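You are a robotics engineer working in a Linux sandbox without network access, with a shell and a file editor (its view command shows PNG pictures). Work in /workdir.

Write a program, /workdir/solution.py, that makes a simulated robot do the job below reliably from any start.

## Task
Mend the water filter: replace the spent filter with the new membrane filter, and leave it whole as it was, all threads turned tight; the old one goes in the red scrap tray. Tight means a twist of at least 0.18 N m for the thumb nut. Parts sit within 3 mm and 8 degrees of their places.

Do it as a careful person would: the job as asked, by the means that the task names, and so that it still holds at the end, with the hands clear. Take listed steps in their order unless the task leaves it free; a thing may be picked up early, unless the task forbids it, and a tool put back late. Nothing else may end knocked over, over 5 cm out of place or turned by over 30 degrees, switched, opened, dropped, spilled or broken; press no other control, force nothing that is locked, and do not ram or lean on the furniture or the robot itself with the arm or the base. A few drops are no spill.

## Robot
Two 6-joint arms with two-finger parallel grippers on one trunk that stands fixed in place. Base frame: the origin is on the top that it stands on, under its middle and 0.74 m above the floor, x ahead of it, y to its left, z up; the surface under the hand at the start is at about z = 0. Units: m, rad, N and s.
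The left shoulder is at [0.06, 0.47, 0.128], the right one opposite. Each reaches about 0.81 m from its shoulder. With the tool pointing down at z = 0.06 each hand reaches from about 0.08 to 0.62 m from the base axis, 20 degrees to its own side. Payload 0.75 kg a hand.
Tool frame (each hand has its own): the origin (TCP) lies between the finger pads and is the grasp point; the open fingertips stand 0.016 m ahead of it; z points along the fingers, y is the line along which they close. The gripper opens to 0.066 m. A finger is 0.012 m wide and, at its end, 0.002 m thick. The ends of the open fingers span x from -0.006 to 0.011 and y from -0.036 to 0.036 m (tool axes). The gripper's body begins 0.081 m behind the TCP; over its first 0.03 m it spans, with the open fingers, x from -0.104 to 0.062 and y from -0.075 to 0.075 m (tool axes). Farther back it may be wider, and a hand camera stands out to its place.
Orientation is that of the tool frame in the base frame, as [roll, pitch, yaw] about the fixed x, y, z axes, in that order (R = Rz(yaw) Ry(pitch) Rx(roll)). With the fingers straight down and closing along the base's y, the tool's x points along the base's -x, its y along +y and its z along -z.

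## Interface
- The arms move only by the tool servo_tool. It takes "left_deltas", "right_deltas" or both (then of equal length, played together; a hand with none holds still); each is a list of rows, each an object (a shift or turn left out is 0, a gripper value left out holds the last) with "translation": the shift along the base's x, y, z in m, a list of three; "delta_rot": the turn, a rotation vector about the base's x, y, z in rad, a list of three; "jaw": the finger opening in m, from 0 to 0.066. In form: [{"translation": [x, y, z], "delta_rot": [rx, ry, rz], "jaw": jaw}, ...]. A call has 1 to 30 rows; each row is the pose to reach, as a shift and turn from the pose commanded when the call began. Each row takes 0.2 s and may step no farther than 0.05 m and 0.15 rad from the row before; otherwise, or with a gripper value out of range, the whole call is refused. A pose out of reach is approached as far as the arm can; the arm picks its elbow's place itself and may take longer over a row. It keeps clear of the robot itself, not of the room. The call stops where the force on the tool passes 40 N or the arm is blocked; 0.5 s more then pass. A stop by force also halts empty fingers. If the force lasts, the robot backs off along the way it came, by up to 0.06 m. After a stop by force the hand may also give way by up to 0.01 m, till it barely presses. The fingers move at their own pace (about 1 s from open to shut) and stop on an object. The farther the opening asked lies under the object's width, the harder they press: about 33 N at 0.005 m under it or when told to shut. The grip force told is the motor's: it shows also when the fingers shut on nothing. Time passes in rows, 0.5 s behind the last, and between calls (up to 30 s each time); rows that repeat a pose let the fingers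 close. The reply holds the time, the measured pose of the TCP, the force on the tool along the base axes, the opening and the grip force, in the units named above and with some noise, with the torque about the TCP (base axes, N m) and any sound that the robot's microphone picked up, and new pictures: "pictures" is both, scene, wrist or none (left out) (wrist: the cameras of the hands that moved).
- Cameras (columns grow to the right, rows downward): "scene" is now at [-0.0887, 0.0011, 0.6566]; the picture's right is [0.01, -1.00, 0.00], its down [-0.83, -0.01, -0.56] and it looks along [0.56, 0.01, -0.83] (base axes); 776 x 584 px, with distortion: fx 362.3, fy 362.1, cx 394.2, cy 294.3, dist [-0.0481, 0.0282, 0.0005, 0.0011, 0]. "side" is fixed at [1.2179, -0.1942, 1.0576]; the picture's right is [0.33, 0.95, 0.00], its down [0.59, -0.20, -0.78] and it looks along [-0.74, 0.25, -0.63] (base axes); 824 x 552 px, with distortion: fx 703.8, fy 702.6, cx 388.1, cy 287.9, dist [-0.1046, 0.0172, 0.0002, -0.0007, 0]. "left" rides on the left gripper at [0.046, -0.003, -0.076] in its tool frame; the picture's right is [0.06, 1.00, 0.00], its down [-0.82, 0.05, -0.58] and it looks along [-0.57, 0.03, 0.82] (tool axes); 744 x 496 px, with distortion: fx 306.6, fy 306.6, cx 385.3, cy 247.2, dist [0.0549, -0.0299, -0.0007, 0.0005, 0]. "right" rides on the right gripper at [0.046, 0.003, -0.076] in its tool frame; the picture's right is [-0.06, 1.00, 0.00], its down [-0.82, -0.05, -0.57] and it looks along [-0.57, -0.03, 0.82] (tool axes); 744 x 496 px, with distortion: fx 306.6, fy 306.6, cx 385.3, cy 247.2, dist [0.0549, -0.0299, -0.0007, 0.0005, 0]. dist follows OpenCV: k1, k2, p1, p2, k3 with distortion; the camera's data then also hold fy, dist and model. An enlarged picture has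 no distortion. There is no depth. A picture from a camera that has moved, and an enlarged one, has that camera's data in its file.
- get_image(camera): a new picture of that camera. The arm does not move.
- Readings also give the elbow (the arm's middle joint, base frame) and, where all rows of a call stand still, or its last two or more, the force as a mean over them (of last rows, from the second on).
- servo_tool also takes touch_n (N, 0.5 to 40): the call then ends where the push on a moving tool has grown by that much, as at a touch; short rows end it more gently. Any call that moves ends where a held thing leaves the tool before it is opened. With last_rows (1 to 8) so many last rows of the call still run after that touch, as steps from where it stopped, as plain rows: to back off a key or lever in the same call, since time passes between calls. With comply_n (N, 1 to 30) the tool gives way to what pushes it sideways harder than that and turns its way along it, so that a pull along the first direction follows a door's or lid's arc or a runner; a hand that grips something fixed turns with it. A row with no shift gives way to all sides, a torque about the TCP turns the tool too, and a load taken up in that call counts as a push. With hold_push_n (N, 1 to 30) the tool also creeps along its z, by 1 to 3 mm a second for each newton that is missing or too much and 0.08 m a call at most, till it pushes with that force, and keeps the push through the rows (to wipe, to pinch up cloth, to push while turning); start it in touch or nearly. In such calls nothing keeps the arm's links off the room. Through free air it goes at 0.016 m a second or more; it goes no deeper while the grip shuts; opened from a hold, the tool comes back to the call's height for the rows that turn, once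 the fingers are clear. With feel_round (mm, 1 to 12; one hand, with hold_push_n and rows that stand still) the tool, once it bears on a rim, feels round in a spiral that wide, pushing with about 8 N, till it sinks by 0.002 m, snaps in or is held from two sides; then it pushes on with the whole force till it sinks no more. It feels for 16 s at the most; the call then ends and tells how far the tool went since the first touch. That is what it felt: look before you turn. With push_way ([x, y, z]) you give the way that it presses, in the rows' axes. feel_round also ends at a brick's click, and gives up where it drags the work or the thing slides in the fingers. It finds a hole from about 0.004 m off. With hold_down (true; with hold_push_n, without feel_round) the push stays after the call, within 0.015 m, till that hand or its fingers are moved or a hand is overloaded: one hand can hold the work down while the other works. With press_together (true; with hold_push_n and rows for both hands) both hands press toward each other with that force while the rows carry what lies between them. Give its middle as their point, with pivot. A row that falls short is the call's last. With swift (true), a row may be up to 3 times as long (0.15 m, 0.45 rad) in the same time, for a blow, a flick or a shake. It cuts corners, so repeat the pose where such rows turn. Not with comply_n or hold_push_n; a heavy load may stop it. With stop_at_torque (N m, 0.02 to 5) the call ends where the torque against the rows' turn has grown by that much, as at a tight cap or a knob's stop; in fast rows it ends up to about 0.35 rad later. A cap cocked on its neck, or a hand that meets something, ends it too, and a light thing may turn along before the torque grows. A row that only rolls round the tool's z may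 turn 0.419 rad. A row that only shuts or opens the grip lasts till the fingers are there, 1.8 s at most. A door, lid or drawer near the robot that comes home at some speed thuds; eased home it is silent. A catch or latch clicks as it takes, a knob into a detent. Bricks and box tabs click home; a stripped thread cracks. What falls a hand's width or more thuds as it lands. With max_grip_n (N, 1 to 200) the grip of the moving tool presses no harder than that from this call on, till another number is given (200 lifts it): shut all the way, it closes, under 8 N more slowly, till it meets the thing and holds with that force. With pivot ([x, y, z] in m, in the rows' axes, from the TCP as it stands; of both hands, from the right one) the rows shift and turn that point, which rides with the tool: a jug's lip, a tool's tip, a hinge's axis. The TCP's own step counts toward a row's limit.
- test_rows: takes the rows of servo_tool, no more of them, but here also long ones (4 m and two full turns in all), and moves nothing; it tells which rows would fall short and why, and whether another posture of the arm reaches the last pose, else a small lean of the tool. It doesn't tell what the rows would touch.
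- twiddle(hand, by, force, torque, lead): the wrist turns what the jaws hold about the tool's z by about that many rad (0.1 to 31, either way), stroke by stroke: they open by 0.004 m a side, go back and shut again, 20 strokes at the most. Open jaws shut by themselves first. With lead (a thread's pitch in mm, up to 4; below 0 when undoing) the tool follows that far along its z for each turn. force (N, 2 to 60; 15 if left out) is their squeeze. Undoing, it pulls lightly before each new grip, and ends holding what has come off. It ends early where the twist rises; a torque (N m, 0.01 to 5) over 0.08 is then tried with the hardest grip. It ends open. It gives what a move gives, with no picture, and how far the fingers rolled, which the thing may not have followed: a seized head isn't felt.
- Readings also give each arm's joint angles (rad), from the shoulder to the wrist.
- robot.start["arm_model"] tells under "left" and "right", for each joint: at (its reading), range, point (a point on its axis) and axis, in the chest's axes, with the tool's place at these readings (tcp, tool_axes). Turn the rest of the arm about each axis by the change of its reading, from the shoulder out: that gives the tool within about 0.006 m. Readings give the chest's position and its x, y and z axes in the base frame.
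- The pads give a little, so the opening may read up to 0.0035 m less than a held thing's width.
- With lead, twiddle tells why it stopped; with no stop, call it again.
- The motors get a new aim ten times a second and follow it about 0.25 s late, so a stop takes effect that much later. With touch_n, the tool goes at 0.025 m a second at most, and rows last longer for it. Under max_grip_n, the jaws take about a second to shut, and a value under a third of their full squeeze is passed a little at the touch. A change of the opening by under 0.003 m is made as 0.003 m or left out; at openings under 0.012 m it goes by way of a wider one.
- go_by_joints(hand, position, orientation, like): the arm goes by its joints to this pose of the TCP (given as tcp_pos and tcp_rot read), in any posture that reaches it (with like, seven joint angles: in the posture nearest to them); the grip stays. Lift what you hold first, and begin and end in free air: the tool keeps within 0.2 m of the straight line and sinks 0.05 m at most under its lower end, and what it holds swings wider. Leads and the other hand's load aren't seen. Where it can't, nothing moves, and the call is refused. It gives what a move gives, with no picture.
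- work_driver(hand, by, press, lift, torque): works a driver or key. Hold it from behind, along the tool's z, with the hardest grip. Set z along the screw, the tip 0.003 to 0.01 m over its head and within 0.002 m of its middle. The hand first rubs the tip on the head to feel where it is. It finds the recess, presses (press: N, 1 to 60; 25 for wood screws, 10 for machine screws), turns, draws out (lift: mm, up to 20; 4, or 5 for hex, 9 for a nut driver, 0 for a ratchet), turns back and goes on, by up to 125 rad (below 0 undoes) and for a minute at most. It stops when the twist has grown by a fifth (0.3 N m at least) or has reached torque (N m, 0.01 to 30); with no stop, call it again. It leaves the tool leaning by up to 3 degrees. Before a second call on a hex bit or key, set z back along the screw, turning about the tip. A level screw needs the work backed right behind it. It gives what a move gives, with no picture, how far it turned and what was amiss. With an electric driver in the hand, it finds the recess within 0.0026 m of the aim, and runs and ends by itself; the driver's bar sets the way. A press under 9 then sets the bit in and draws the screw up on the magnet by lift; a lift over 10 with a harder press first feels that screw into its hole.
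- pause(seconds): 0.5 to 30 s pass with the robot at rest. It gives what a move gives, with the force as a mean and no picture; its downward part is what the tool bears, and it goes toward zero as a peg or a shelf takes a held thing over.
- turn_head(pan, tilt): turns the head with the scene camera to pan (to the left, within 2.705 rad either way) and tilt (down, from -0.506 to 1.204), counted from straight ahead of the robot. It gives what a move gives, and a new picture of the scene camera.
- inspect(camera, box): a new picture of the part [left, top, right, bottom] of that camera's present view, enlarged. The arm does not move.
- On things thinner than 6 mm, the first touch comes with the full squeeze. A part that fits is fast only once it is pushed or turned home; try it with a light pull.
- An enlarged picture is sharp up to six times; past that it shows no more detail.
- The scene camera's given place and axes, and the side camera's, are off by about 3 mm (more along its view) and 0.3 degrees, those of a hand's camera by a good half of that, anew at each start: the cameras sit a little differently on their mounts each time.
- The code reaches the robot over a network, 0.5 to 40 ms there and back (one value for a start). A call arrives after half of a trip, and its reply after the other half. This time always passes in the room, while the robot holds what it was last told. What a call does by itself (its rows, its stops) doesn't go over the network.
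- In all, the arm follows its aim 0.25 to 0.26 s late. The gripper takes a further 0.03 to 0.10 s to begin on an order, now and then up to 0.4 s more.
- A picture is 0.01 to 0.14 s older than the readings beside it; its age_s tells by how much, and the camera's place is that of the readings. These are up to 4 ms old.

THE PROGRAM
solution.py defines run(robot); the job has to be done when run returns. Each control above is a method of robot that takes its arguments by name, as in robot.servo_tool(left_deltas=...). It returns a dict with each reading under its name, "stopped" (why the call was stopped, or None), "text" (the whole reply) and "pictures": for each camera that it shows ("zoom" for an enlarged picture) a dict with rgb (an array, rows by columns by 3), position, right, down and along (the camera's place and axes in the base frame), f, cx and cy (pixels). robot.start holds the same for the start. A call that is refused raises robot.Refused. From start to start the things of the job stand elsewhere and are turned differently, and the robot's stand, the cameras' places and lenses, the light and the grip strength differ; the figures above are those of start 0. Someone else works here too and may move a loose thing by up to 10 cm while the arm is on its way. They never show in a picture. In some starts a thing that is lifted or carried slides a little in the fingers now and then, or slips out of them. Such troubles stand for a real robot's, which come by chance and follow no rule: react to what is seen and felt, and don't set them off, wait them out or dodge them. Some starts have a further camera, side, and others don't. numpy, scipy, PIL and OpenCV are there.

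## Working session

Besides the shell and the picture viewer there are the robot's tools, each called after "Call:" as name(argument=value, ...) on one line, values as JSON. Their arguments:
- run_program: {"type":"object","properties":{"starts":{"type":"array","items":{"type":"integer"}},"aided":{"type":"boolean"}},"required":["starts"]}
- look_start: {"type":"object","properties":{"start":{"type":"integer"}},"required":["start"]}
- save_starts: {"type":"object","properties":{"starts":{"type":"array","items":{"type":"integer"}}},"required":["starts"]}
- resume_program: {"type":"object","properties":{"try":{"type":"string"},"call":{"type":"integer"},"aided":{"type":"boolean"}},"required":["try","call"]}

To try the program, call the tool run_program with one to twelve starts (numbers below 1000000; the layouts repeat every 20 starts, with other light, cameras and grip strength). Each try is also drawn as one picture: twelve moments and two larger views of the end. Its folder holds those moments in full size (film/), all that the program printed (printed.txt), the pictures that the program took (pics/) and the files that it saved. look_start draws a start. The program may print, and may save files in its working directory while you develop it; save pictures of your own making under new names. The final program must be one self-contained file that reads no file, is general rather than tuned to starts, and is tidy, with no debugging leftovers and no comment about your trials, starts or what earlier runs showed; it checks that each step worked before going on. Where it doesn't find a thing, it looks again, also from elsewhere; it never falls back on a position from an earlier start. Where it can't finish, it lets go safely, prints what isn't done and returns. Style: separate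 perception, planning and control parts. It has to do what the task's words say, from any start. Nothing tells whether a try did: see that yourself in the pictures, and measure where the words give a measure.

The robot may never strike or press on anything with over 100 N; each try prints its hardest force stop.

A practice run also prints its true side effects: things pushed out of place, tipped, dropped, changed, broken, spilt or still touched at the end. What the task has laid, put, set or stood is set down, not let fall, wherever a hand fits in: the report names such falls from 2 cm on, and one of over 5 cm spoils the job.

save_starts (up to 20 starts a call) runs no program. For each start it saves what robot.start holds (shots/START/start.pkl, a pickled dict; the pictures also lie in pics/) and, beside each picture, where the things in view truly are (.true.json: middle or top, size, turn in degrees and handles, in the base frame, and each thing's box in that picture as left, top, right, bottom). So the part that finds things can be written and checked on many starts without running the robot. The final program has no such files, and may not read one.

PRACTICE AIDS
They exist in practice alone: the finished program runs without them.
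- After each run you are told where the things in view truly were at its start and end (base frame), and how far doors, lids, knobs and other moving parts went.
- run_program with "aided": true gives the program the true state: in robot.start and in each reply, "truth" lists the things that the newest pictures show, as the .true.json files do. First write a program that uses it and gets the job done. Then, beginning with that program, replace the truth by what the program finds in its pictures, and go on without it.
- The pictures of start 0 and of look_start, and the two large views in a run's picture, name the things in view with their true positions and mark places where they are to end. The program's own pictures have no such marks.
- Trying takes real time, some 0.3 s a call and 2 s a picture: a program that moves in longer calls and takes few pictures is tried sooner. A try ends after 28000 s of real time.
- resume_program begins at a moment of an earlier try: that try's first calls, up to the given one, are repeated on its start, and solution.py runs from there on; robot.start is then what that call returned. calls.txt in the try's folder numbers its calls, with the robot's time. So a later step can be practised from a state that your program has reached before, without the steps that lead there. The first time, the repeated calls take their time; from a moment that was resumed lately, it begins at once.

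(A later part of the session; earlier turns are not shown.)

```bash
cd /workdir; cat src/a_geom.py src/b_kit.py
```

```text
import collections
import copy
import itertools

import cv2
import numpy as np
from scipy.optimize import linear_sum_assignment
from scipy.spatial import ConvexHull
from scipy.spatial.transform import Rotation

# ======================================================================================
# Geometry: poses are 4 x 4 matrices, lengths are metres, angles radians
# ======================================================================================

MM = 0.001
DEG = np.pi / 180
EX, EY, EZ = np.eye(3)


def turn(vector):
    return cv2.Rodrigues(np.asarray(vector, float).reshape(3, 1))[0]


def turn_vector(matrix):
    return Rotation.from_matrix(matrix).as_rotvec()


def pose(position=(0, 0, 0), rotation=None):
    result = np.eye(4)
    result[:3, 3] = position
    if rotation is not None:
        result[:3, :3] = rotation
    return result


def inverse(p):
    return pose(-p[:3, :3].T @ p[:3, 3], p[:3, :3].T)


def tidied(p):
    """The pose with rounding errors taken out of its rotation."""
    rotation = p[:3, :3]
    return pose(p[:3, 3], rotation @ (3 * np.eye(3) - rotation.T @ rotation) / 2)


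def apply(p, points):
    return np.asarray(points, float) @ p[:3, :3].T + p[:3, 3]


def shifted(p, shift):
    return pose(p[:3, 3] + shift, p[:3, :3])


def nudged(p, step):
    """The pose after a shift (step[:3]) and a turn about its origin (step[3:]), in outer axes."""
    return pose(p[:3, 3] + step[:3], turn(step[3:]) @ p[:3, :3])


def difference(goal, p):
    """The step for which nudged(p, step) is the goal."""
    return np.r_[goal[:3, 3] - p[:3, 3], turn_vector(goal[:3, :3] @ p[:3, :3].T)]


def norm(vectors):
    return np.sqrt(np.sum(np.square(vectors), axis=-1))


def unit(vectors):
    return vectors / np.maximum(norm(vectors), 1e-12)[..., None]


def angle_between(a, b):
    return float(np.arccos(np.clip(unit(a) @ unit(b), -1, 1)))


def wrapped(angle):
    return (angle + np.pi) % (2 * np.pi) - np.pi


def yaw_of(p):
    return float(np.arctan2(p[1, 0] - p[0, 1], p[0, 0] + p[1, 1]))


def upright(position, yaw=0.0):
    return pose(position, turn(EZ * yaw))


def raised(p, height):
    return shifted(p, EZ * height)


def grid(*axes):
    return np.stack(np.meshgrid(*axes), -1).reshape(-1, len(axes))


# ======================================================================================
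# Solids: they give points along their edges, can be hit by rays, and tell their distance
# ======================================================================================

EDGE_STEP = 1.0 * MM


def line_samples(a, b):
    count = max(2, int(norm(b - a) / EDGE_STEP))
    along = (np.arange(count) + 0.5)[:, None] / count
    return a + along * (b - a), np.tile((b - a) / count, (count, 1))


def join_samples(samples):
    if not samples:
        return np.zeros((0, 3)), np.zeros((0, 3))
    return np.vstack([s[0] for s in samples]), np.vstack([s[1] for s in samples])


class Hull:
    """The convex hull of some corners. Without 'traced' it only hides what is behind it."""

    label = None

    def __init__(self, corners, material, traced=True):
        self.corners = np.array(corners, float)
        self.material = material
        hull = ConvexHull(self.corners)
        self.faces = hull.simplices
        self.planes = np.unique(np.round(hull.equations, 8), axis=0)
        self.middle = (self.corners.min(0) + self.corners.max(0)) / 2
        self.radius = norm(self.corners - self.middle).max()
        creases = set()
        for face, others in enumerate(hull.neighbors if traced else []):
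            for other in others:
                if hull.equations[face, :3] @ hull.equations[other, :3] < 0.999:
                    creases.add(tuple(sorted(set(hull.simplices[face]) & set(hull.simplices[other]))))
        self.creases = join_samples([line_samples(*self.corners[list(c)]) for c in sorted(creases)])

    def edges(self, eye):
        return self.creases

    def hit(self, eye, rays):
        slope = self.planes[:, :3] @ rays.T
        gap = -(self.planes[:, :3] @ eye + self.planes[:, 3])[:, None]
        reach = gap / np.where(np.abs(slope) < 1e-12, 1e-12, slope)
        enter = np.where(slope < 0, reach, -np.inf).max(0)
        leave = np.where(slope >= 0, reach, np.inf).min(0)
        return np.where((enter < leave) & (enter > 0), enter, np.inf)

    def distance(self, points):
        return (points @ self.planes[:, :3].T + self.planes[:, 3]).max(-1)

    def skin(self, step=0.01):
        """Points on the surface, about a step apart."""
        points = []
        for a, b, c in self.corners[self.faces]:
            count = int(np.ceil(max(norm(a - b), norm(b - c), norm(c - a)) / step))
            u, v = grid(*[np.linspace(0, 1, count + 1)] * 2).T
            points.append((a + np.outer(u, b - a) + np.outer(v, c - a))[u + v < 1.001])
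        points = np.vstack(points)
        return np.vstack([self.corners, points[np.unique(np.round(points / step), axis=0, return_index=True)[1]]])


def block(size_x, size_y, low, high, material, at=(0, 0), traced=True):
    corners = [(at[0] + sx * size_x / 2, at[1] + sy * size_y / 2, z)
               for sx in (-1, 1) for sy in (-1, 1) for z in (low, high)]
    return Hull(corners, material, traced)


class Round:
    """A solid of revolution about the z axis of its frame, given by (radius, height) pairs.
    Between the two heights of 'label' it may have any colour."""

    def __init__(self, profile, material, frame=None, traced=True, label=None):
        self.profile = np.array(profile, float)
        self.material, self.label = material, label
        self.frame = np.eye(4) if frame is None else frame
        self.back = inverse(self.frame)
        self.traced = traced
        low, high = self.profile[0, 1], self.profile[-1, 1]
        self.middle = apply(self.frame, [0, 0, (low + high) / 2])
        self.radius = np.hypot(self.profile[:, 0].max(), (high - low) / 2)
        self.bands = [(r0, z0, z1, (r1 - r0) / (z1 - z0))
                      for (r0, z0), (r1, z1) in zip(self.profile, self.profile[1:]) if z1 > z0]
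        rims = []
        for radius, z in self.profile if traced else []:
            count = max(40, int(2 * np.pi * radius / EDGE_STEP))
            angles = np.arange(count) * 2 * np.pi / count
            cos, sin = radius * np.cos(angles), radius * np.sin(angles)
            rims.append((np.c_[cos, sin, np.full(count, z)], np.c_[-sin, cos, 0 * cos] * 2 * np.pi / count))
        self.rims = join_samples(rims)

    def edges(self, eye):
        x, y, z = apply(self.back, eye)
        samples = [self.rims]
        for r0, z0, z1, slope in self.bands if self.traced else []:
            ratio = (r0 + slope * (z - z0)) / max(np.hypot(x, y), 1e-9)
            for side in (-1, 1) if abs(ratio) < 1 else ():
                angle = np.arctan2(y, x) + side * np.arccos(ratio)
                out = np.array([np.cos(angle), np.sin(angle), 0])
                samples.append(line_samples(r0 * out + z0 * EZ, (r0 + slope * (z1 - z0)) * out + z1 * EZ))
        points, steps = join_samples(samples)
        return apply(self.frame, points), steps @ self.frame[:3, :3].T

    def hit(self, eye, rays):
        ex, ey, ez = apply(self.back, eye)
        dx, dy, dz = (rays @ self.frame[:3, :3]).T
        dz = np.where(np.abs(dz) < 1e-9, 1e-9, dz)
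        best = np.full(len(rays), np.inf)
        for r0, z0, z1, slope in self.bands:
            level = r0 + slope * (ez - z0)
            a = dx * dx + dy * dy - (slope * dz) ** 2
            a = np.where(np.abs(a) < 1e-12, 1e-12, a)
            b = ex * dx + ey * dy - level * slope * dz
            square = b * b - a * (ex * ex + ey * ey - level * level)
            reach = (-b - np.sqrt(np.maximum(square, 0))) / a
            z = ez + reach * dz
            best = np.where((square > 0) & (z >= z0) & (z <= z1) & (reach > 0) & (reach < best), reach, best)
            for z, radius in ((z0, r0), (z1, r0 + slope * (z1 - z0))):
                reach = (z - ez) / dz
                inside = (ex + reach * dx) ** 2 + (ey + reach * dy) ** 2 <= radius * radius
                best = np.where(inside & (reach > 0) & (reach < best), reach, best)
        return best

    def distance(self, points):
        x, y, z = apply(self.back, points).T
        aside = np.hypot(x, y) - self.profile[:, 0].max()
        beyond = np.maximum(self.profile[0, 1] - z, z - self.profile[-1, 1])
        return np.where((aside > 0) & (beyond > 0), np.hypot(aside, beyond), np.maximum(aside, beyond))

    def skin(self, step=0.01):
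        radius, low, high = self.profile[:, 0].max(), self.profile[0, 1], self.profile[-1, 1]
        angle, z = grid(np.arange(12) * np.pi / 6, np.linspace(low, high, 2 + int((high - low) / step))).T
        return apply(self.frame, np.c_[radius * np.cos(angle), radius * np.sin(angle), z])


class Body:
    """Solids that move as one."""

    def __init__(self, name, solids, place=None):
        self.name = name
        self.solids = solids
        self.place = np.eye(4) if place is None else place

    def distance(self, points):
        local = apply(inverse(self.place), points)
        return np.min([solid.distance(local) for solid in self.solids], axis=0)

    def skin(self, step=0.01):
        return np.vstack([solid.skin(step) for solid in self.solids])

# ======================================================================================
# The kit and the fingers: what they look like. The rack's frame has its y along the row
# of filters and z = 0 on the table; a part's frame is at the middle of its underside
# ======================================================================================

# name: redness, blueness, their spreads, least and greatest brightness (see colour_features)
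MATERIALS = {
    "unknown": (0.0, 0.0, 9.0, 9.0, 0.0, 9.0),
    "hidden": (0.0, 0.0, 9.0, 9.0, 0.0, 9.0),
    "table": (0.04, -0.10, 0.09, 0.14, 4.7, 5.6),
    "mat": (-0.23, 0.25, 0.12, 0.12, 4.0, 5.25),
    "base": (-0.10, 0.05, 0.08, 0.08, 4.1, 5.2),
    "steel": (0.0, 0.03, 0.09, 0.09, 4.2, 5.6),
    "screw": (0.0, 0.0, 0.10, 0.11, 3.8, 5.6),
    "black": (0.0, 0.02, 0.14, 0.14, 2.5, 4.3),
    "white": (0.0, -0.01, 0.07, 0.08, 5.1, 5.6),
    "seal": (-0.6, 0.5, 0.35, 0.25, 4.5, 5.5),
    "blue": (-0.6, 0.5, 0.35, 0.25, 4.4, 5.5),
    "green": (-0.75, -0.45, 0.35, 0.2, 4.1, 5.3),
    "brown": (0.45, -0.55, 0.18, 0.3, 3.9, 5.2),
    "stained": (0.09, -0.07, 0.09, 0.10, 4.4, 5.5),
    "yellow": (0.13, -0.95, 0.12, 0.42, 4.7, 5.6),
    "cork": (0.35, -0.45, 0.16, 0.22, 4.3, 5.4),
    "red": (1.05, -0.05, 0.35, 0.18, 4.3, 5.5),
}
MATERIAL = {name: number for number, name in enumerate(MATERIALS)}
MATERIAL_TABLE = np.array(list(MATERIALS.values()), np.float32)
SPENT, FRESH = "brown", "yellow"
FITTED_COLOURS = ("white", "blue", SPENT, "green")

MAT_SIZE, MAT_TOP = np.array([0.3058, 0.6756]), 0.009
RING_Y, RING_RADIUS, RING_TOP = -0.2602, 0.030, 0.0227
PITCH, STUD_Y, STUD_TOP, BASE_TOP = 0.063, 0.150, 0.176, 0.0422
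FOOT_Z, FILTER_RADIUS, FILTER_SHOULDER, FILTER_HEIGHT, NIPPLE_RADIUS = 0.023, 0.024, 0.125, 0.149, 0.008
LABEL_HEIGHTS, LABEL_HALF_ANGLE = (0.040, 0.100), 79 * DEG
BAR_Z, BAR_SIZE = 0.1482, (0.0371, 0.3355, 0.009)
NUT_Z, NUT_RADIUS, NUT_HEIGHT, THREAD_Z, THREAD_LEAD = 0.1572, 0.0147, 0.017, 0.165, 0.00125
LINK_Z, PIPE_Z, PIPE_RADIUS = 0.158, 0.0256, 0.0075
TRAY_SIZE, TRAY_FLOOR = (0.1996, 0.104, 0.035), 0.004
SLOT_YS = PITCH * np.array([1.5, 0.5, -0.5, -1.5])


def board_solids():
    return [block(*MAT_SIZE + 0.08, -0.01, 0, "table", traced=False),
            block(*MAT_SIZE + 0.004, 0, MAT_TOP - 0.0002, "table", traced=False),
            block(*MAT_SIZE, MAT_TOP - 0.0002, MAT_TOP, "mat"),
            Round([(RING_RADIUS, MAT_TOP), (RING_RADIUS, RING_TOP)], "cork", pose((0, RING_Y, 0)))]


def mast_foot_solids():
    return [Round([(0.062, 0), (0.062, 0.04)], "hidden", pose((0.02, 0, 0)), False)]


def rack_solids():
    solids = [block(0.0913, 0.3438, MAT_TOP, 0.0110, "hidden", traced=False),
              block(0.0913, 0.3438, 0.0110, 0.0112, "steel"),
              block(0.083, 0.335, 0.0112, BASE_TOP, "base", traced=False)]
    return solids + [Round([(0.007, BASE_TOP), (0.007, BAR_Z)], "steel", pose((0, y, 0))) for y in (-STUD_Y, STUD_Y)]


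def stud_solids():
    length = STUD_TOP - BAR_Z
    return [Round([(0.004, 0), (0.004, length - MM), (0.003, length)], "screw")]


def filter_solids(colour):
    radius, top, nipple = FILTER_RADIUS, FILTER_SHOULDER, NIPPLE_RADIUS
    return [Round([(radius - 0.0042, 0), (radius, 0.0042), (radius, BASE_TOP - FOOT_Z), (radius, top - 0.0042),
                   (radius - 0.0042, top)], colour, label=LABEL_HEIGHTS),
            Round([(nipple, top), (nipple, FILTER_HEIGHT - 0.0027), (nipple - 0.0015, FILTER_HEIGHT)],
                  "stained" if colour == SPENT else "white")]


def bar_solids():
    top = BAR_SIZE[2]
    holes = [(y, 0.0092) for y in SLOT_YS] + [(-STUD_Y, 0.0052), (STUD_Y, 0.0052)]
    return [block(*BAR_SIZE[:2], 0, top, "steel")] + [
        Round([(radius, top), (radius, top + 0.0001)], "unknown", pose((0, y, 0))) for y, radius in holes]


def nut_solids():
    return [Round([(0.0070, 0), (0.0070, 0.003)], "black", traced=False),
            Round([(0.0135, 0.003), (NUT_RADIUS, 0.0055), (NUT_RADIUS, 0.0160), (0.0139, NUT_HEIGHT)], "black")]


def link_solids():
    solids = [Round([(PIPE_RADIUS, -PITCH / 2), (PIPE_RADIUS, PITCH / 2)], "white",
                    pose((0, 0, PIPE_Z), turn(EX * np.pi / 2)))]
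    for y in (-PITCH / 2, PITCH / 2):
        solids.append(Round([(0.0125, 0.0046), (0.0125, 0.031), (0.0097, 0.034)], "white", pose((0, y, 0))))
        solids.append(Round([(0.01245, 0), (0.01245, 0.0046)], "seal", pose((0, y, 0))))
    return solids


def tray_solids():
    length, width, height = TRAY_SIZE
    return [Hull([(sx * (length / 2 - a - taper), sy * (width / 2 - b - taper), z) for sx in (-1, 1) for sy in (-1, 1)
                  for a, b in ((0.006, 0), (0, 0.006)) for z, taper in ((0, 0.002), (height, 0))], "red")]


BLADE = np.array([(8.7, 0.2, 16.7), (-1.4, -0.1, 15.95), (-22.3, 5.65, -42.2), (15.6, 17.7, -19.9)]) * MM


def on_both_fingers(corners, opening, material, traced=False):
    return [Hull((corners + (0, opening / 2, 0)) * (1, side, 1), material, traced) for side in (-1, 1)]


def finger_solids(opening, traced=False):
    """The fingers as the hand's camera sees them, in the tool's frame; only the blades have a known outline."""
    back = np.array([(8, 3, 9), (-1, 2, 10), (19, 7, -27), (19, 60, -27), (24, 7, -81), (24, 60, -81),
                     (-24, 7, -42), (-30, 7, -81), (-30, 60, -81)]) * MM
    return (on_both_fingers(BLADE, opening, "black" if traced else "hidden", traced)
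            + on_both_fingers(back[2:] if traced else back, opening, "hidden"))


def finger_bulk(opening):
    """The room that the fingers need."""
    corners = np.vstack([BLADE, grid([-0.030, 0.024], [0, 0.042], [-0.081]), grid([-0.003, 0.010], [0.003], [0.016])])
    return on_both_fingers(corners, opening, "hidden")


def gripper_solids():
    """The gripper's body and its camera, in the tool's frame."""
    return [block(0.166, 0.150, -0.20, -0.081, "hidden", (-0.021, 0), False),
            block(0.055, 0.050, -0.10, -0.064, "hidden", (0.055, 0), False)]
```

```bash
cd /workdir; cat src/g_hand.py
```

```text
# ======================================================================================
# Control: a hand that sees. It looks, takes, carries, lines up, inserts and lets go
# ======================================================================================

def tolerance(aside, height, tilt, spin):
    return np.array([aside * MM, aside * MM, height * MM, tilt * DEG, tilt * DEG, spin * DEG])


ROUGH, FINE = tolerance(2.0, 2.5, 1.5, 2.0), tolerance(0.8, 1.3, 1.0, 1.0)
ORIGIN = np.zeros(3)
GAP = 0.004
# Forces that are tried one after the other, in newtons
TOUCH, NUDGE, PULL = (3, 4.5), (3, 5, 8), (3, 5, 8, 12, 16)


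class Hand:
    def __init__(self, robot, side, scene):
        self.side, self.scene = side, scene
        self.arm = Arm(robot, side, scene.arms)
        self.planner = Planner(scene, self.arm)
        self.mount = self.arm.told_mount
        self.held, self.hold, self.first_hold = None, None, None
        self.view, self.fingers, self.outlines = None, None, []
        self.home = pose((0.24, 0.37 * self.arm.sign, 0.30), pointing_down(0))

    def calibrate(self):
        """Finds how the camera sits on the hand from its picture of the open fingers."""
        view = self.arm.picture()
        view.place = self.arm.told_mount.copy()
        fingers = Body("fingers", finger_solids(self.arm.width, traced=True))
        freedom = Freedom([view], view.place, [2 * MM, 2 * MM, 3 * MM] + [0.2 * DEG] * 3)
        if agreement(fit([(view, [fingers])], [freedom], (16, 8, 4, 2)), [fingers])[0] > 0.5:
            self.mount = view.place
        self.locate(view)

    def look(self, *parts):
        """Takes a picture, and corrects the hand's place, the held part's and these parts' by it.
        Tells whether the surroundings were seen as expected."""
        return self.locate(self.arm.picture(), parts)

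    def locate(self, view, parts=()):
        scene, chain = self.scene, self.arm.chain
        self.view, self.fingers = view, Body("fingers", finger_solids(self.arm.width))
        self.ride(self.arm.pose)
        bodies = scene.bodies() + scene.screens(self.arm) + [self.fingers]
        free = lambda: [self.freedom_of(part, part in parts) for part in scene.parts
                        if part.state == LOOSE or part is self.held or part in parts or part is scene.bar]
        riders = [self.fingers] + [self.held] * (self.held is not None)
        found = Sighting(scene, view, bodies, riders, chain.doubt(self.arm.joints), free).search()
        if found:
            if found.surprising:
                chain.distrust()
            chain.learn(self.arm.joints, self.fingers.place, found.cover)
            self.outlines, scene.rack_doubt = found.outlines, 0.5 * MM
        else:
            wanted = [self.freedom_of(part, True) for part in scene.parts if part is self.held or part in parts]
            self.outlines = fit([(view, bodies)], wanted, (24, 12, 6, 3)) if wanted else []
        self.update_hold(bodies)
        return found is not None

    def update_hold(self, bodies):
        """Notes where the held part was seen; if it was not, searches for how far it has slid and swung."""
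        part = self.held
        if part and not self.sees(part):
            pads, expected = self.fingers.place @ pose(PAD), self.fingers.place @ self.hold
            best = (0.5, expected)
            for swing in sorted(np.arange(-48, 50, 8) * DEG, key=abs):
                part.place = pads @ pose(rotation=turn(EY * swing)) @ inverse(pads) @ expected
                sweep(self.view, bodies, Freedom([part], pads, [2 * MM, 0, 6 * MM, 0, 4 * DEG, 0]), 40, [part])
                share, count = agreement(fit([(self.view, bodies)], [self.freedom_of(part, True)], (6, 3), [part]), [part])
                if count >= 25 and share - 0.1 * (swing != 0) > best[0]:
                    best = (share, part.place)
                if best[0] > 0.7:
                    break
            part.place = best[1]
        self.hold = part and inverse(self.fingers.place) @ part.place

    def ride(self, tool):
        """Puts all that moves with the hand where it is at this pose of the tool."""
        self.fingers.place, self.view.place = tool, tool @ self.mount
        if self.held:
            self.held.place = tool @ self.hold

    def freedom_of(self, part, wanted):
        if part is self.held:
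            tool = self.fingers.place
            return Freedom([part], tool @ pose(PAD), [1.0 * MM, 0.5 * MM, 1.0 * MM, 1 * DEG, 2 * DEG, 1 * DEG])
        if part.state == HELD:
            return Freedom([part], part.place, [1.5 * MM, 0.3 * MM, 0.3 * MM, 0.1 * DEG, 0.3 * DEG, 0.3 * DEG])
        if part.state == LOOSE:
            doubt = 4 * MM if wanted else 0.5 * MM
            return level_freedom([part], part.centre, doubt, 0 if part.round and part.stands else 12 * doubt)
        if part in self.scene.in_slots():
            return Freedom([part], part.place, [0.5 * MM, 0.5 * MM, 0, 0.2 * DEG, 0.2 * DEG, 0])
        climb = 0.5 * MM * wanted
        return Freedom([part], part.place, [0.5 * MM, 0.5 * MM, climb, 0, 0, 0 if part.round else 0.2 * DEG])

    def sees(self, part):
        share, count = agreement(self.outlines, [part])
        return share > 0.35 and count >= 12

    def confirm(self, part):
        """Makes sure that the last picture, or else a new one, shows a part in its place."""
        if not self.sees(part):
            self.look(part)
        if not self.sees(part):
            part.state = LOST
            raise Trouble(f"the {part.name} is not seen in its place")

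    def where(self):
        """The place of the held part."""
        self.held.place = self.arm.pose @ self.hold
        return self.held.place

    def height(self):
        return self.where()[2, 3]

    def load(self, jaw=None):
        return self.planner.load(max(self.arm.width, jaw or 0), self.held, self.hold)

    def go(self, goal, jaw=None):
        """Travels to a pose of the tool, clear of everything."""
        self.arm.follow(self.planner.route(goal, self.load(jaw)), jaw)
        self.check()

    def rest(self):
        if norm((self.home - self.arm.pose)[:3, 3]) > 0.03:
            self.go(self.home)

    def look_at(self, point, headings, *parts):
        viewpoint = self.planner.viewpoint(point, headings, self.load())
        if norm(difference(viewpoint, self.arm.pose) * np.repeat([1, 0.1], 3)) > 0.012:
            self.go(viewpoint)
        return self.look(*parts)

    @property
    def snapped(self):
        """Whether the part that the hand last lifted has since been heard to snap home."""
        return "snap" in self.arm.heard

    @property
    def holds(self):
        """Whether the fingers' opening suits the held part."""
        return abs(self.arm.width - self.held.grasp.width + 0.003) < 0.006

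    @property
    def swung(self):
        """Whether the held part has turned so far in the fingers that it had better be taken afresh."""
        return norm(difference(self.hold, self.first_hold)[3:]) > 6 * DEG

    def check(self):
        """Makes sure that the held part is still between the fingers."""
        part = self.held
        if part and not self.holds:
            self.open(LOST)
            raise Trouble(f"the {part.name} is not in the fingers")

    def steer(self, goal, point, within, look):
        """Looks and corrects till a point of the tool is where goal() has it; goal() uses the last look()."""
        for _ in range(4):
            look()
            miss = np.abs(self.arm.miss(goal(), point, within)[0]).max()
            if miss > 8:
                self.arm.move(goal())
            else:
                self.arm.settle(goal(), point, within)
                self.check()
                if miss < 5:
                    return

    def surround(self, part, grip, shut=False):
        """Brings the open fingers down on both sides of a part, or the shut ones down on it."""
        if grip is None:
            raise Trouble(f"the {self.side} hand has no grip on the {part.name}")
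        goal = lambda height: drawn_back(part.place @ grip, height)
        above = 0.011 + np.max((apply(part.place, part.points) - apply(goal(0), PAD)) @ (goal(1) - goal(0))[:3, 3])
        self.go(goal(max(HOVER, above)), 0 if shut else part.grasp.width + FINGER_ROOM)
        self.look(part)
        self.confirm(part)
        self.arm.move(goal(above), 0.08)
        self.steer(lambda: goal(above), PAD, ROUGH, lambda: self.look(part))
        self.confirm(part)
        self.arm.move(goal(0))
        self.arm.settle(goal(0), PAD, FINE)

    def close_on(self, part):
        self.arm.grip(0)
        self.arm.lag.new_load()
        hold = inverse(self.arm.pose) @ part.place
        self.held, self.hold = part, shifted(hold, -EY * apply(hold, EZ * part.grasp.height)[1])
        self.first_hold, part.state = self.hold, HELD
        self.check()

    def take(self, part, grip):
        self.surround(part, grip)
        self.close_on(part)
        self.draw_out()

    def drag(self, bar, hook, shift):
        """Slides the bar, with the shut fingertips pressed lightly into one of its holes."""
        self.surround(bar, hook, shut=True)
        hooked = raised(bar.place @ hook, -0.008)
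        self.arm.move(hooked, 0.02, free=False)
        bar.place, bar.state = shifted(bar.place, shift), LOST
        self.arm.move(shifted(hooked, shift), 0.03, free=False)
        self.retreat()

    def open(self, state):
        part = self.held
        self.where()
        self.arm.grip(part.grasp.width + FINGER_ROOM)
        self.arm.lag.new_load()
        self.held, self.hold, part.state = None, None, state

    def retreat(self):
        goal = self.planner.way_out(self.held is not None)
        if goal is not None:
            self.arm.move(goal, 0.08)

    def carry(self, place):
        self.go(place @ inverse(self.hold))

    def bring(self, place, speed=0.05, free=True):
        """Moves the held part straight to a place."""
        self.arm.move(place @ inverse(self.hold), speed, free=free)
        self.check()

    def line_up(self, place, within, look):
        """Brings the held part to where place() has it."""
        self.steer(lambda: place() @ inverse(self.hold), self.hold[:3, 3], within, look)

    def press(self, level, forces):
        """Pushes or pulls the held part towards a height, with the next force each time that it stalls.
        Tells whether it got there or snapped home."""
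        way = np.sign(level - self.height())
        for force in forces:
            for _ in range(10):
                before = self.height()
                self.arm.push(way * force * EZ)
                self.check()
                moved = way * (self.height() - before)
                if way * (self.held.level(way) - level) > 0 or (way < 0 and self.snapped):
                    return True
                if moved < 0.2 * MM * force:
                    break
        return False

    def draw_out(self):
        """Lifts the held part straight out of its seat, or off the top that it stands on."""
        part, start = self.held, self.where()
        self.scene.rack_doubt = 2 * MM
        stages = 3 if self.scene.engaged(part) else 1
        for rise in np.linspace(0, lift_of(part), stages + 1)[1:]:
            self.bring(raised(start, rise), 0.03 if stages > 1 else 0.05, free=False)
            level = start[2, 3] + rise - 0.006
            if self.height() < level and not self.press(level, PULL):
                raise Trouble(f"the {part.name} is stuck")
        self.arm.heard = ""
        self.look()

    def set_down(self, place, *parts):
        """Sets the held part on a flat top, at place(), lets go, and sees where it stands."""
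        part = self.held
        self.carry(raised(place(), HOVER))
        self.look(*parts)
        for other in parts:
            self.confirm(other)
        self.bring(raised(place(), GAP))
        self.line_up(lambda: raised(place(), GAP), ROUGH, self.look)
        self.press(place()[2, 3] - 0.008, TOUCH)
        self.leave(place()[2, 3], LOOSE)

    def leave(self, height, state):
        """Lets go of a part that stands at this height, draws back and looks at it."""
        part = self.held
        self.open(state)
        part.place = upright((*part.place[:2, 3], height), yaw_of(part.place))
        self.retreat()
        self.look(part)

    def feel_in(self, place, look):
        """Lines the held part up over its seat, place(), and dabs it down till it begins to enter."""
        part, entry = self.held, self.held.entry
        over = lambda gap: raised(place(), entry.height + gap - place()[2, 3])
        spin = entry.play / 2 / entry.span / DEG if entry.span else 1.5
        within = tolerance(entry.play / 2 / MM, 1.5, 0.5 if part is self.scene.bar else 0.8, spin)
        groping = Groping(entry)
        self.carry(over(0.025))
        if not look() and not look():
            raise Trouble("the rack is not seen in its place")
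        for attempt in range(14):
            step = groping.next_step()
            goal = lambda: self.arm.before_push(nudged(over(0), step), GAP)
            self.bring(goal(), free=attempt == 0)
            self.line_up(goal, within, look)
            self.scene.rack_doubt = 1 * MM
            sank = self.press(entry.height - 0.004, TOUCH)
            tried = difference(self.where(), place())
            if sank:
                self.look()
                if self.scene.engaged(part):
                    return
            if self.swung:
                raise Trouble(f"the {part.name} has swung in the fingers")
            groping.missed(tried)
        raise Trouble(f"the {part.name} does not go in")

    def push_home(self, place, forces):
        """Lowers a part that has begun to enter to the height of its seat, and presses it on."""
        home = place[2, 3]
        seat = upright((*self.where()[:2, 3], home), yaw_of(self.where()))
        while self.height() > home + 0.006 and not self.snapped:
            level = self.height() - 0.004
            self.bring(raised(seat, max(level - home - 0.005, 0.002)), free=False)
            if self.height() > level and not self.press(level, NUDGE):
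                break
        self.press(home - 0.004, forces)
        self.look()
        if self.height() > home + 0.002:
            part = self.held
            self.draw_out()
            raise Trouble(f"the {part.name} does not go home")

    def back_off(self):
        """Gets free after a trouble: leaves a part that is in its seat there, and rises into free air."""
        if self.held:
            self.arm.grip(0)
            self.where()
            if not self.holds or self.scene.engaged(self.held):
                self.open(FITTED if self.holds else LOST)
        if self.arm.pose[2, 3] < self.home[2, 3] - HOVER:
            self.retreat()
        if not self.arm.anchored:
            self.arm.anchor()
```

```bash
cd /workdir; cat src/h_job.py src/i_run.py
```

```text
# ======================================================================================
# The job. Each step can be begun again from wherever a trouble has left it
# ======================================================================================

# Forces in newtons, twists in newton metres
UNDO_PULL, THREAD_PUSH = 3.0, 2.5
LINK_PUSH = (4, 6, 8, 10, 12, 14, 17, 20, 24)
BEARING_TWIST, ENOUGH_TWIST, AMPLE_TWIST = 0.12, 0.24, 0.32
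ATTEMPTS = 6


class Job:
    def __init__(self, robot):
        self.robot = robot
        self.scene = Scene()
        self.hands = {side: Hand(robot, side, self.scene) for side in SIDES}
        self.bar_room = []

    def steps(self):
        return [("look the kit over", self.prepare, ()),
                ("pull the right pipe link off", self.pull_link, ("right",)),
                ("pull the left pipe link off", self.pull_link, ("left",)),
                ("unscrew the left thumb nut", self.unscrew_nut, ("left",)),
                ("unscrew the right thumb nut", self.unscrew_nut, ("right",)),
                ("lift the clamp bar off", self.lift_bar, ()),
                ("put the spent filter in the scrap tray", self.scrap_filter, ()),
                ("put the new filter in", self.fit_filter, ()),
                ("put the clamp bar back", self.fit_bar, ()),
                ("put the right thumb nut on", self.fit_nut, ("right",)),
                ("screw the right thumb nut tight", self.screw_nut, ("right",)),
                ("put the left thumb nut on", self.fit_nut, ("left",)),
                ("screw the left thumb nut tight", self.screw_nut, ("left",)),
                ("push the left pipe link on", self.fit_link, ("left",)),
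                ("push the right pipe link on", self.fit_link, ("right",)),
                ("clear the hands", self.clear_hands, ())]

    def perform(self, text, step, arguments):
        """Does a step, with a fresh look at everything after each trouble. Tells whether it worked."""
        for attempt in range(ATTEMPTS):
            try:
                if attempt:
                    self.recover(empty_handed=attempt % 2 == 0)
                step(*arguments)
                return True
            except Trouble as trouble:
                print(f"While trying to {text}: {trouble}.")
        return False

    # ---- Keeping track of things ----

    def overview(self):
        return View(self.robot.get_image(camera="scene")["pictures"]["scene"])

    def close_up(self, part):
        """An enlarged picture from the head of all round a part's last place, down to the table."""
        view, points = self.overview(), apply(part.place, part.points)
        self.scene.register(view)
        low, high = (points.min(0) - 0.12) * (1, 1, 0), points.max(0) + (0.12, 0.12, 0)
        pixels = view.pixels_of(grid(*np.c_[low, high]))
        first = np.clip(pixels.min(0), 0, view.size - 100)
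        box = np.r_[first, np.clip(pixels.max(0), first + 100, view.size)].astype(int).tolist()
        enlarged = View(self.robot.inspect(camera="scene", box=box)["pictures"]["zoom"])
        enlarged.place = view.place
        return enlarged

    def sight_rack(self, hand, height, *parts):
        """Has a hand look along the rack from its own end, from this much higher than it needs to be."""
        rack, sign = self.scene.rack.place, hand.arm.sign
        point = apply(rack, (0, sign * (STUD_Y + 0.07), STUD_TOP + height))
        return hand.look_at(point, [yaw_of(rack) - sign * np.pi / 2], *parts)

    def prepare(self):
        scene = self.scene
        if not scene.survey(self.overview()):
            for hand in self.hands.values():
                hand.arm.move(hand.home, TRAVEL_SPEED)
            if not scene.survey(self.overview()):
                raise Trouble("the rack is not seen")
        for hand in self.hands.values():
            hand.calibrate()
            hand.arm.anchor()
        for hand in self.hands.values():
            self.sight_rack(hand, 0.05)
            hand.rest()
            hand.look()
        for part, y in ((scene.tray, -RING_Y), (scene.fresh, RING_Y)):
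            part.place = scene.board.place @ pose((0, y, MAT_TOP))
            self.search(part)
        planner = self.hands["right"].planner
        grip = planner.grip(scene.bar, [scene.bar.place], np.pi / 2)
        if grip is None:
            raise Trouble("the clamp bar is out of reach")
        self.bar_room = [scene.bar.stand_in(planner.parking(scene.bar, grip))]

    def recover(self, empty_handed):
        """Gets the hands free and finds everything anew; what they hold may be put down, to be taken afresh."""
        scene = self.scene
        for hand in self.hands.values():
            hand.back_off()
        self.clear_hands()
        if not scene.survey(self.overview()):
            raise Trouble("the rack is not seen")
        for part in scene.parts:
            if part.state == LOST:
                self.search(part)
        for hand in self.hands.values():
            if hand.held and empty_handed:
                self.park(hand)

    def views(self, part):
        """One picture after another: of a part's last place from the head and from the hands, then of the whole table."""
        point = part.centre
        yield self.close_up(part)
        for hand in self.hands_near(point):
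            for heading in (0, -hand.arm.sign * np.pi / 2, hand.arm.sign * np.pi / 2):
                try:
                    self.use(hand.side).look_at(np.r_[point[:2], max(point[2], 0.16)], [heading])
                except Trouble:
                    continue
                yield hand.view
        self.clear_hands()
        view = self.overview()
        self.scene.register(view)
        yield view

    def search(self, part):
        """Finds a part that has gone from its place."""
        for view in self.views(part):
            if self.scene.find(view, part):
                if part is self.scene.fresh:
                    self.scene.label_votes[:] = 0
                    self.scene.read_label(view)
                return
        raise Trouble(f"the {part.name} is nowhere to be seen")

    # ---- Handling parts ----

    def use(self, side):
        """The hand of this side, with the other one out of its way."""
        self.hands["left" if side == "right" else "right"].rest()
        return self.hands[side]

    def hands_near(self, point):
        return sorted(self.hands.values(), key=lambda hand: -hand.arm.sign * point[1])

    def clear_hands(self):
        for hand in self.hands.values():
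            hand.rest()

    def fetch(self, hand, part, heading, *places):
        """Has the hand take a part and lift it clear, with a grip that also serves at these places."""
        if hand.held is not part:
            grip = lambda: hand.planner.grip(part, [part.place, *places], heading)
            if part.state == LOOSE and (not part.stands or grip() is None):
                self.move_aside(part)
            self.use(hand.side).take(part, grip())

    def move_aside(self, part):
        """Takes a part that is awkwardly placed with any hand and grip, and stands it where it is handy."""
        for hand in self.hands_near(part.centre):
            grip = hand.planner.grip(part, [part.place], hand.planner.outward_heading(part.centre), awkward=True)
            if grip is not None and hand.held is None:
                self.use(hand.side).take(part, grip)
                return self.park(hand)
        if part is not self.scene.bar:
            raise Trouble(f"neither hand has a grip on the {part.name}")
        self.drag_bar()

    def drag_bar(self):
        """Drags the bar out of a place where there is no room to grip it."""
        bar, hands = self.scene.bar, self.hands_near(self.scene.bar.centre)
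        shift = next(hands[0].planner.slides(bar), None)
        for hand in hands * (shift is not None):
            hook = hand.planner.hook(bar, shift)
            if hook is not None:
                self.use(hand.side).drag(bar, hook, shift)
                hand.rest()
                return self.search(bar)
        raise Trouble("the clamp bar can be neither gripped nor dragged")

    def park(self, hand):
        scene, part = self.scene, hand.held
        taken = [scene.spent.stand_in(scene.tray.place)] + self.bar_room * (part is not scene.bar)
        place = hand.planner.parking(part, inverse(hand.hold), taken)
        hand.set_down(lambda: place)

    def insert(self, hand, part, place, heading, forces, look):
        """Takes a part to its seat, place(), which look() helps to find, and presses it home."""
        if part.state == FITTED:
            hand.surround(part, hand.planner.grip(part, [part.place], heading))
            hand.close_on(part)
        else:
            if hand.held is part and hand.swung:
                self.park(hand)
            self.fetch(hand, part, heading, place())
            hand.feel_in(place, look)
        hand.push_home(place(), forces)

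    def release(self, hand, height):
        """Lets go of a part in its seat, and sees that it sits there."""
        part = hand.held
        hand.leave(height, FITTED)
        hand.confirm(part)

    # ---- The thumb nuts ----

    def on_stud(self, side, height):
        height = np.clip(height, NUT_Z, THREAD_Z)
        return upright((*self.scene.studs[side].place[:2, 3], height), yaw_of(self.scene.nuts[side].place))

    def over_stud(self, side, height):
        """The tool's pose on the stud's axis, with the pads at a nut that is this high; the roll stays."""
        place = (*self.scene.studs[side].place[:2, 3], height + self.scene.nuts[side].grasp.height)
        return pose(place, pointing_down(heading_of(self.hands[side].arm.pose))) @ pose(-EZ * PAD[2])

    def reach_nut(self, side):
        hand, nut = self.hands[side], self.scene.nuts[side]
        hand.surround(nut, pose(EZ * nut.grasp.height, pointing_down(-yaw_of(nut.place))) @ pose(-EZ * PAD[2]))

    def regrip_nut(self, side, winding):
        """Turns the open fingers round the nut to where a stroke begins, centres them and shuts them."""
        hand, nut = self.hands[side], self.scene.nuts[side]
        goal = lambda: self.over_stud(side, max(nut.place[2, 3], NUT_Z))
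        hand.arm.settle(goal(), EZ * PAD[2], tolerance(3.0, 2.0, 3.0, 20))
        hand.arm.wind(winding, dwell=2)
        hand.steer(goal, EZ * PAD[2], tolerance(1.0, 1.5, 1.5, 20), lambda: hand.look(nut))
        hand.close_on(nut)

    def unscrew_nut(self, side):
        hand, nut = self.use(side), self.scene.nuts[side]
        if nut.state == FITTED:
            self.reach_nut(side)
            for _ in range(16):
                self.regrip_nut(side, ROLL_RANGE)
                before = hand.height()
                hand.arm.wind(-ROLL_RANGE, UNDO_PULL * EZ)
                if hand.press(before + 0.007, [5]):
                    break
                hand.open(FITTED)
                nut.place = self.on_stud(side, before + THREAD_LEAD * ROLL_RANGE / np.pi)
            else:
                raise Trouble(f"the {nut.name} does not come off")
            hand.arm.move(self.over_stud(side, STUD_TOP + 0.025))
            hand.look()
        if hand.held:
            self.park(hand)

    def fit_nut(self, side):
        hand, nut = self.use(side), self.scene.nuts[side]
        if nut.state != FITTED:
            self.insert(hand, nut, lambda: self.on_stud(side, THREAD_Z), 0.0, TOUCH, hand.look)
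            self.release(hand, THREAD_Z)

    def run_down(self, hand):
        """Turns the held nut clockwise, bit by bit, till the wrist's range ends or the nut bears on
        something. Tells whether it does."""
        arm = hand.arm
        push = THREAD_PUSH if hand.height() > THREAD_Z - THREAD_LEAD else 1.0
        steps = 5 if hand.height() > NUT_Z + 2 * THREAD_LEAD else 20
        for winding in np.linspace(-ROLL_RANGE, ROLL_RANGE, steps + 1)[1:]:
            arm.wind(winding, -push * EZ, dwell=1)
            hand.check()
            if arm.twist() > BEARING_TWIST:
                return True
        return False

    def tighten(self, hand):
        """Twists the held nut harder and harder, till the twist is ample. Tells the greatest twist that
        it bore for two steps running."""
        arm, twist, borne = hand.arm, 0.0, 0.0
        for winding in arm.winding + np.arange(1, 17) * 0.03:
            arm.wind(winding, dwell=2)
            hand.check()
            twist, borne = arm.twist(), max(borne, min(twist, arm.twist()))
            if borne > AMPLE_TWIST:
                break
        return borne

    def screw_nut(self, side):
        hand, nut = self.use(side), self.scene.nuts[side]
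        self.reach_nut(side)
        bears = False
        for _ in range(16):
            self.regrip_nut(side, -ROLL_RANGE)
            before = hand.height()
            twist = self.tighten(hand) if bears else 0.0
            bears = twist > BEARING_TWIST or self.run_down(hand)
            turns = (hand.arm.winding + ROLL_RANGE) / (2 * np.pi)
            hand.open(FITTED)
            nut.place = self.on_stud(side, before - THREAD_LEAD * turns)
            if twist > ENOUGH_TWIST:
                break
        else:
            raise Trouble(f"the {nut.name} does not get tight")
        hand.retreat()
        hand.look(nut)
        hand.confirm(nut)
        if nut.place[2, 3] > NUT_Z + 0.002:
            raise Trouble(f"the {nut.name} is jammed above the bar")
        print(f"The {nut.name} is tight: {twist:.2f} N m.")

    # ---- The links, the bar and the filters ----

    def pull_link(self, side):
        hand, link = self.use(side), self.scene.links[side]
        if link.state != LOOSE:
            self.fetch(hand, link, -hand.arm.sign * np.pi / 2)
            self.park(hand)

    def lift_bar(self):
        hand, bar = self.use("right"), self.scene.bar
        if bar.state != LOOSE:
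            self.fetch(hand, bar, np.pi / 2)
            self.park(hand)

    def scrap_filter(self):
        hand, spent, tray = self.use("left"), self.scene.spent, self.scene.tray
        if spent.state != LOOSE or not self.scene.in_tray(spent):
            self.fetch(hand, spent, -np.pi / 3)
            yaw = yaw_of(hand.where())
            hand.set_down(lambda: upright(tray.place[:3, 3] + EZ * TRAY_FLOOR, yaw), tray)
            hand.confirm(spent)

    def study_label(self, hand):
        """Looks at an edge of the new filter's label from close by, so that it can face as the others do."""
        fresh = self.scene.fresh
        for edges in ((1, -1), (-1, 1)):
            headings = yaw_of(fresh.place) + np.array(edges) * LABEL_HALF_ANGLE
            hand.look_at(apply(fresh.place, EZ * FILTER_HEIGHT), headings, fresh)
            hand.confirm(fresh)
            if self.scene.read_label(hand.view) < 3 * DEG:
                break

    def fit_filter(self):
        hand, fresh = self.use("right"), self.scene.fresh
        if fresh.state == LOOSE:
            if not fresh.stands:
                self.move_aside(fresh)
            self.study_label(self.use("right"))
        self.insert(hand, fresh, lambda: self.scene.seat_of(fresh), 0.0, NUDGE, hand.look)
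        self.release(hand, FOOT_Z)

    def watch_bar(self):
        """The bar hides the rack from the hand that holds it, so the other hand sights it against the stud."""
        holder, watcher, bar = self.hands["right"], self.hands["left"], self.scene.bar
        holder.look()
        seen = self.sight_rack(watcher, 0, bar)
        if seen and watcher.sees(bar):
            holder.hold = inverse(holder.arm.pose) @ bar.place
        return seen

    def fit_bar(self):
        hand, studs = self.use("right"), self.scene.studs
        place = lambda: across(studs["left"].place[:3, 3], studs["right"].place[:3, 3], BAR_Z)
        self.insert(hand, self.scene.bar, place, np.pi / 2, NUDGE, self.watch_bar)
        self.release(hand, BAR_Z)

    def fit_link(self, side):
        hand, link, filters = self.use(side), self.scene.links[side], self.scene.in_slots()
        pair = filters[:2] if side == "left" else filters[2:]
        place = lambda: across(*(apply(part.place, EZ * FILTER_HEIGHT) for part in pair), LINK_Z)
        if link.state != FITTED or not hand.snapped:
            self.insert(hand, link, place, -hand.arm.sign * np.pi / 2, LINK_PUSH, lambda: hand.look(*pair))
            if not hand.snapped and hand.press(hand.height() + 0.004, PULL[:1]):
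                raise Trouble(f"the {link.name} is not fast")
            self.release(hand, LINK_Z)

    def give_up(self):
        """Puts down what the hands hold, and draws them back."""
        for hand in self.hands.values():
            for action in (hand.back_off, lambda: hand.held and self.park(hand), hand.rest):
                try:
                    action()
                except Trouble as trouble:
                    print(f"While letting go: {trouble}.")


def run(robot):
    job = Job(robot)
    steps = job.steps()
    for number, step in enumerate(steps):
        if not job.perform(*step):
            job.give_up()
            print("Not done: " + "; ".join(text for text, _, _ in steps[number:]) + ".")
            return
    print("The water filter is mended.")
```

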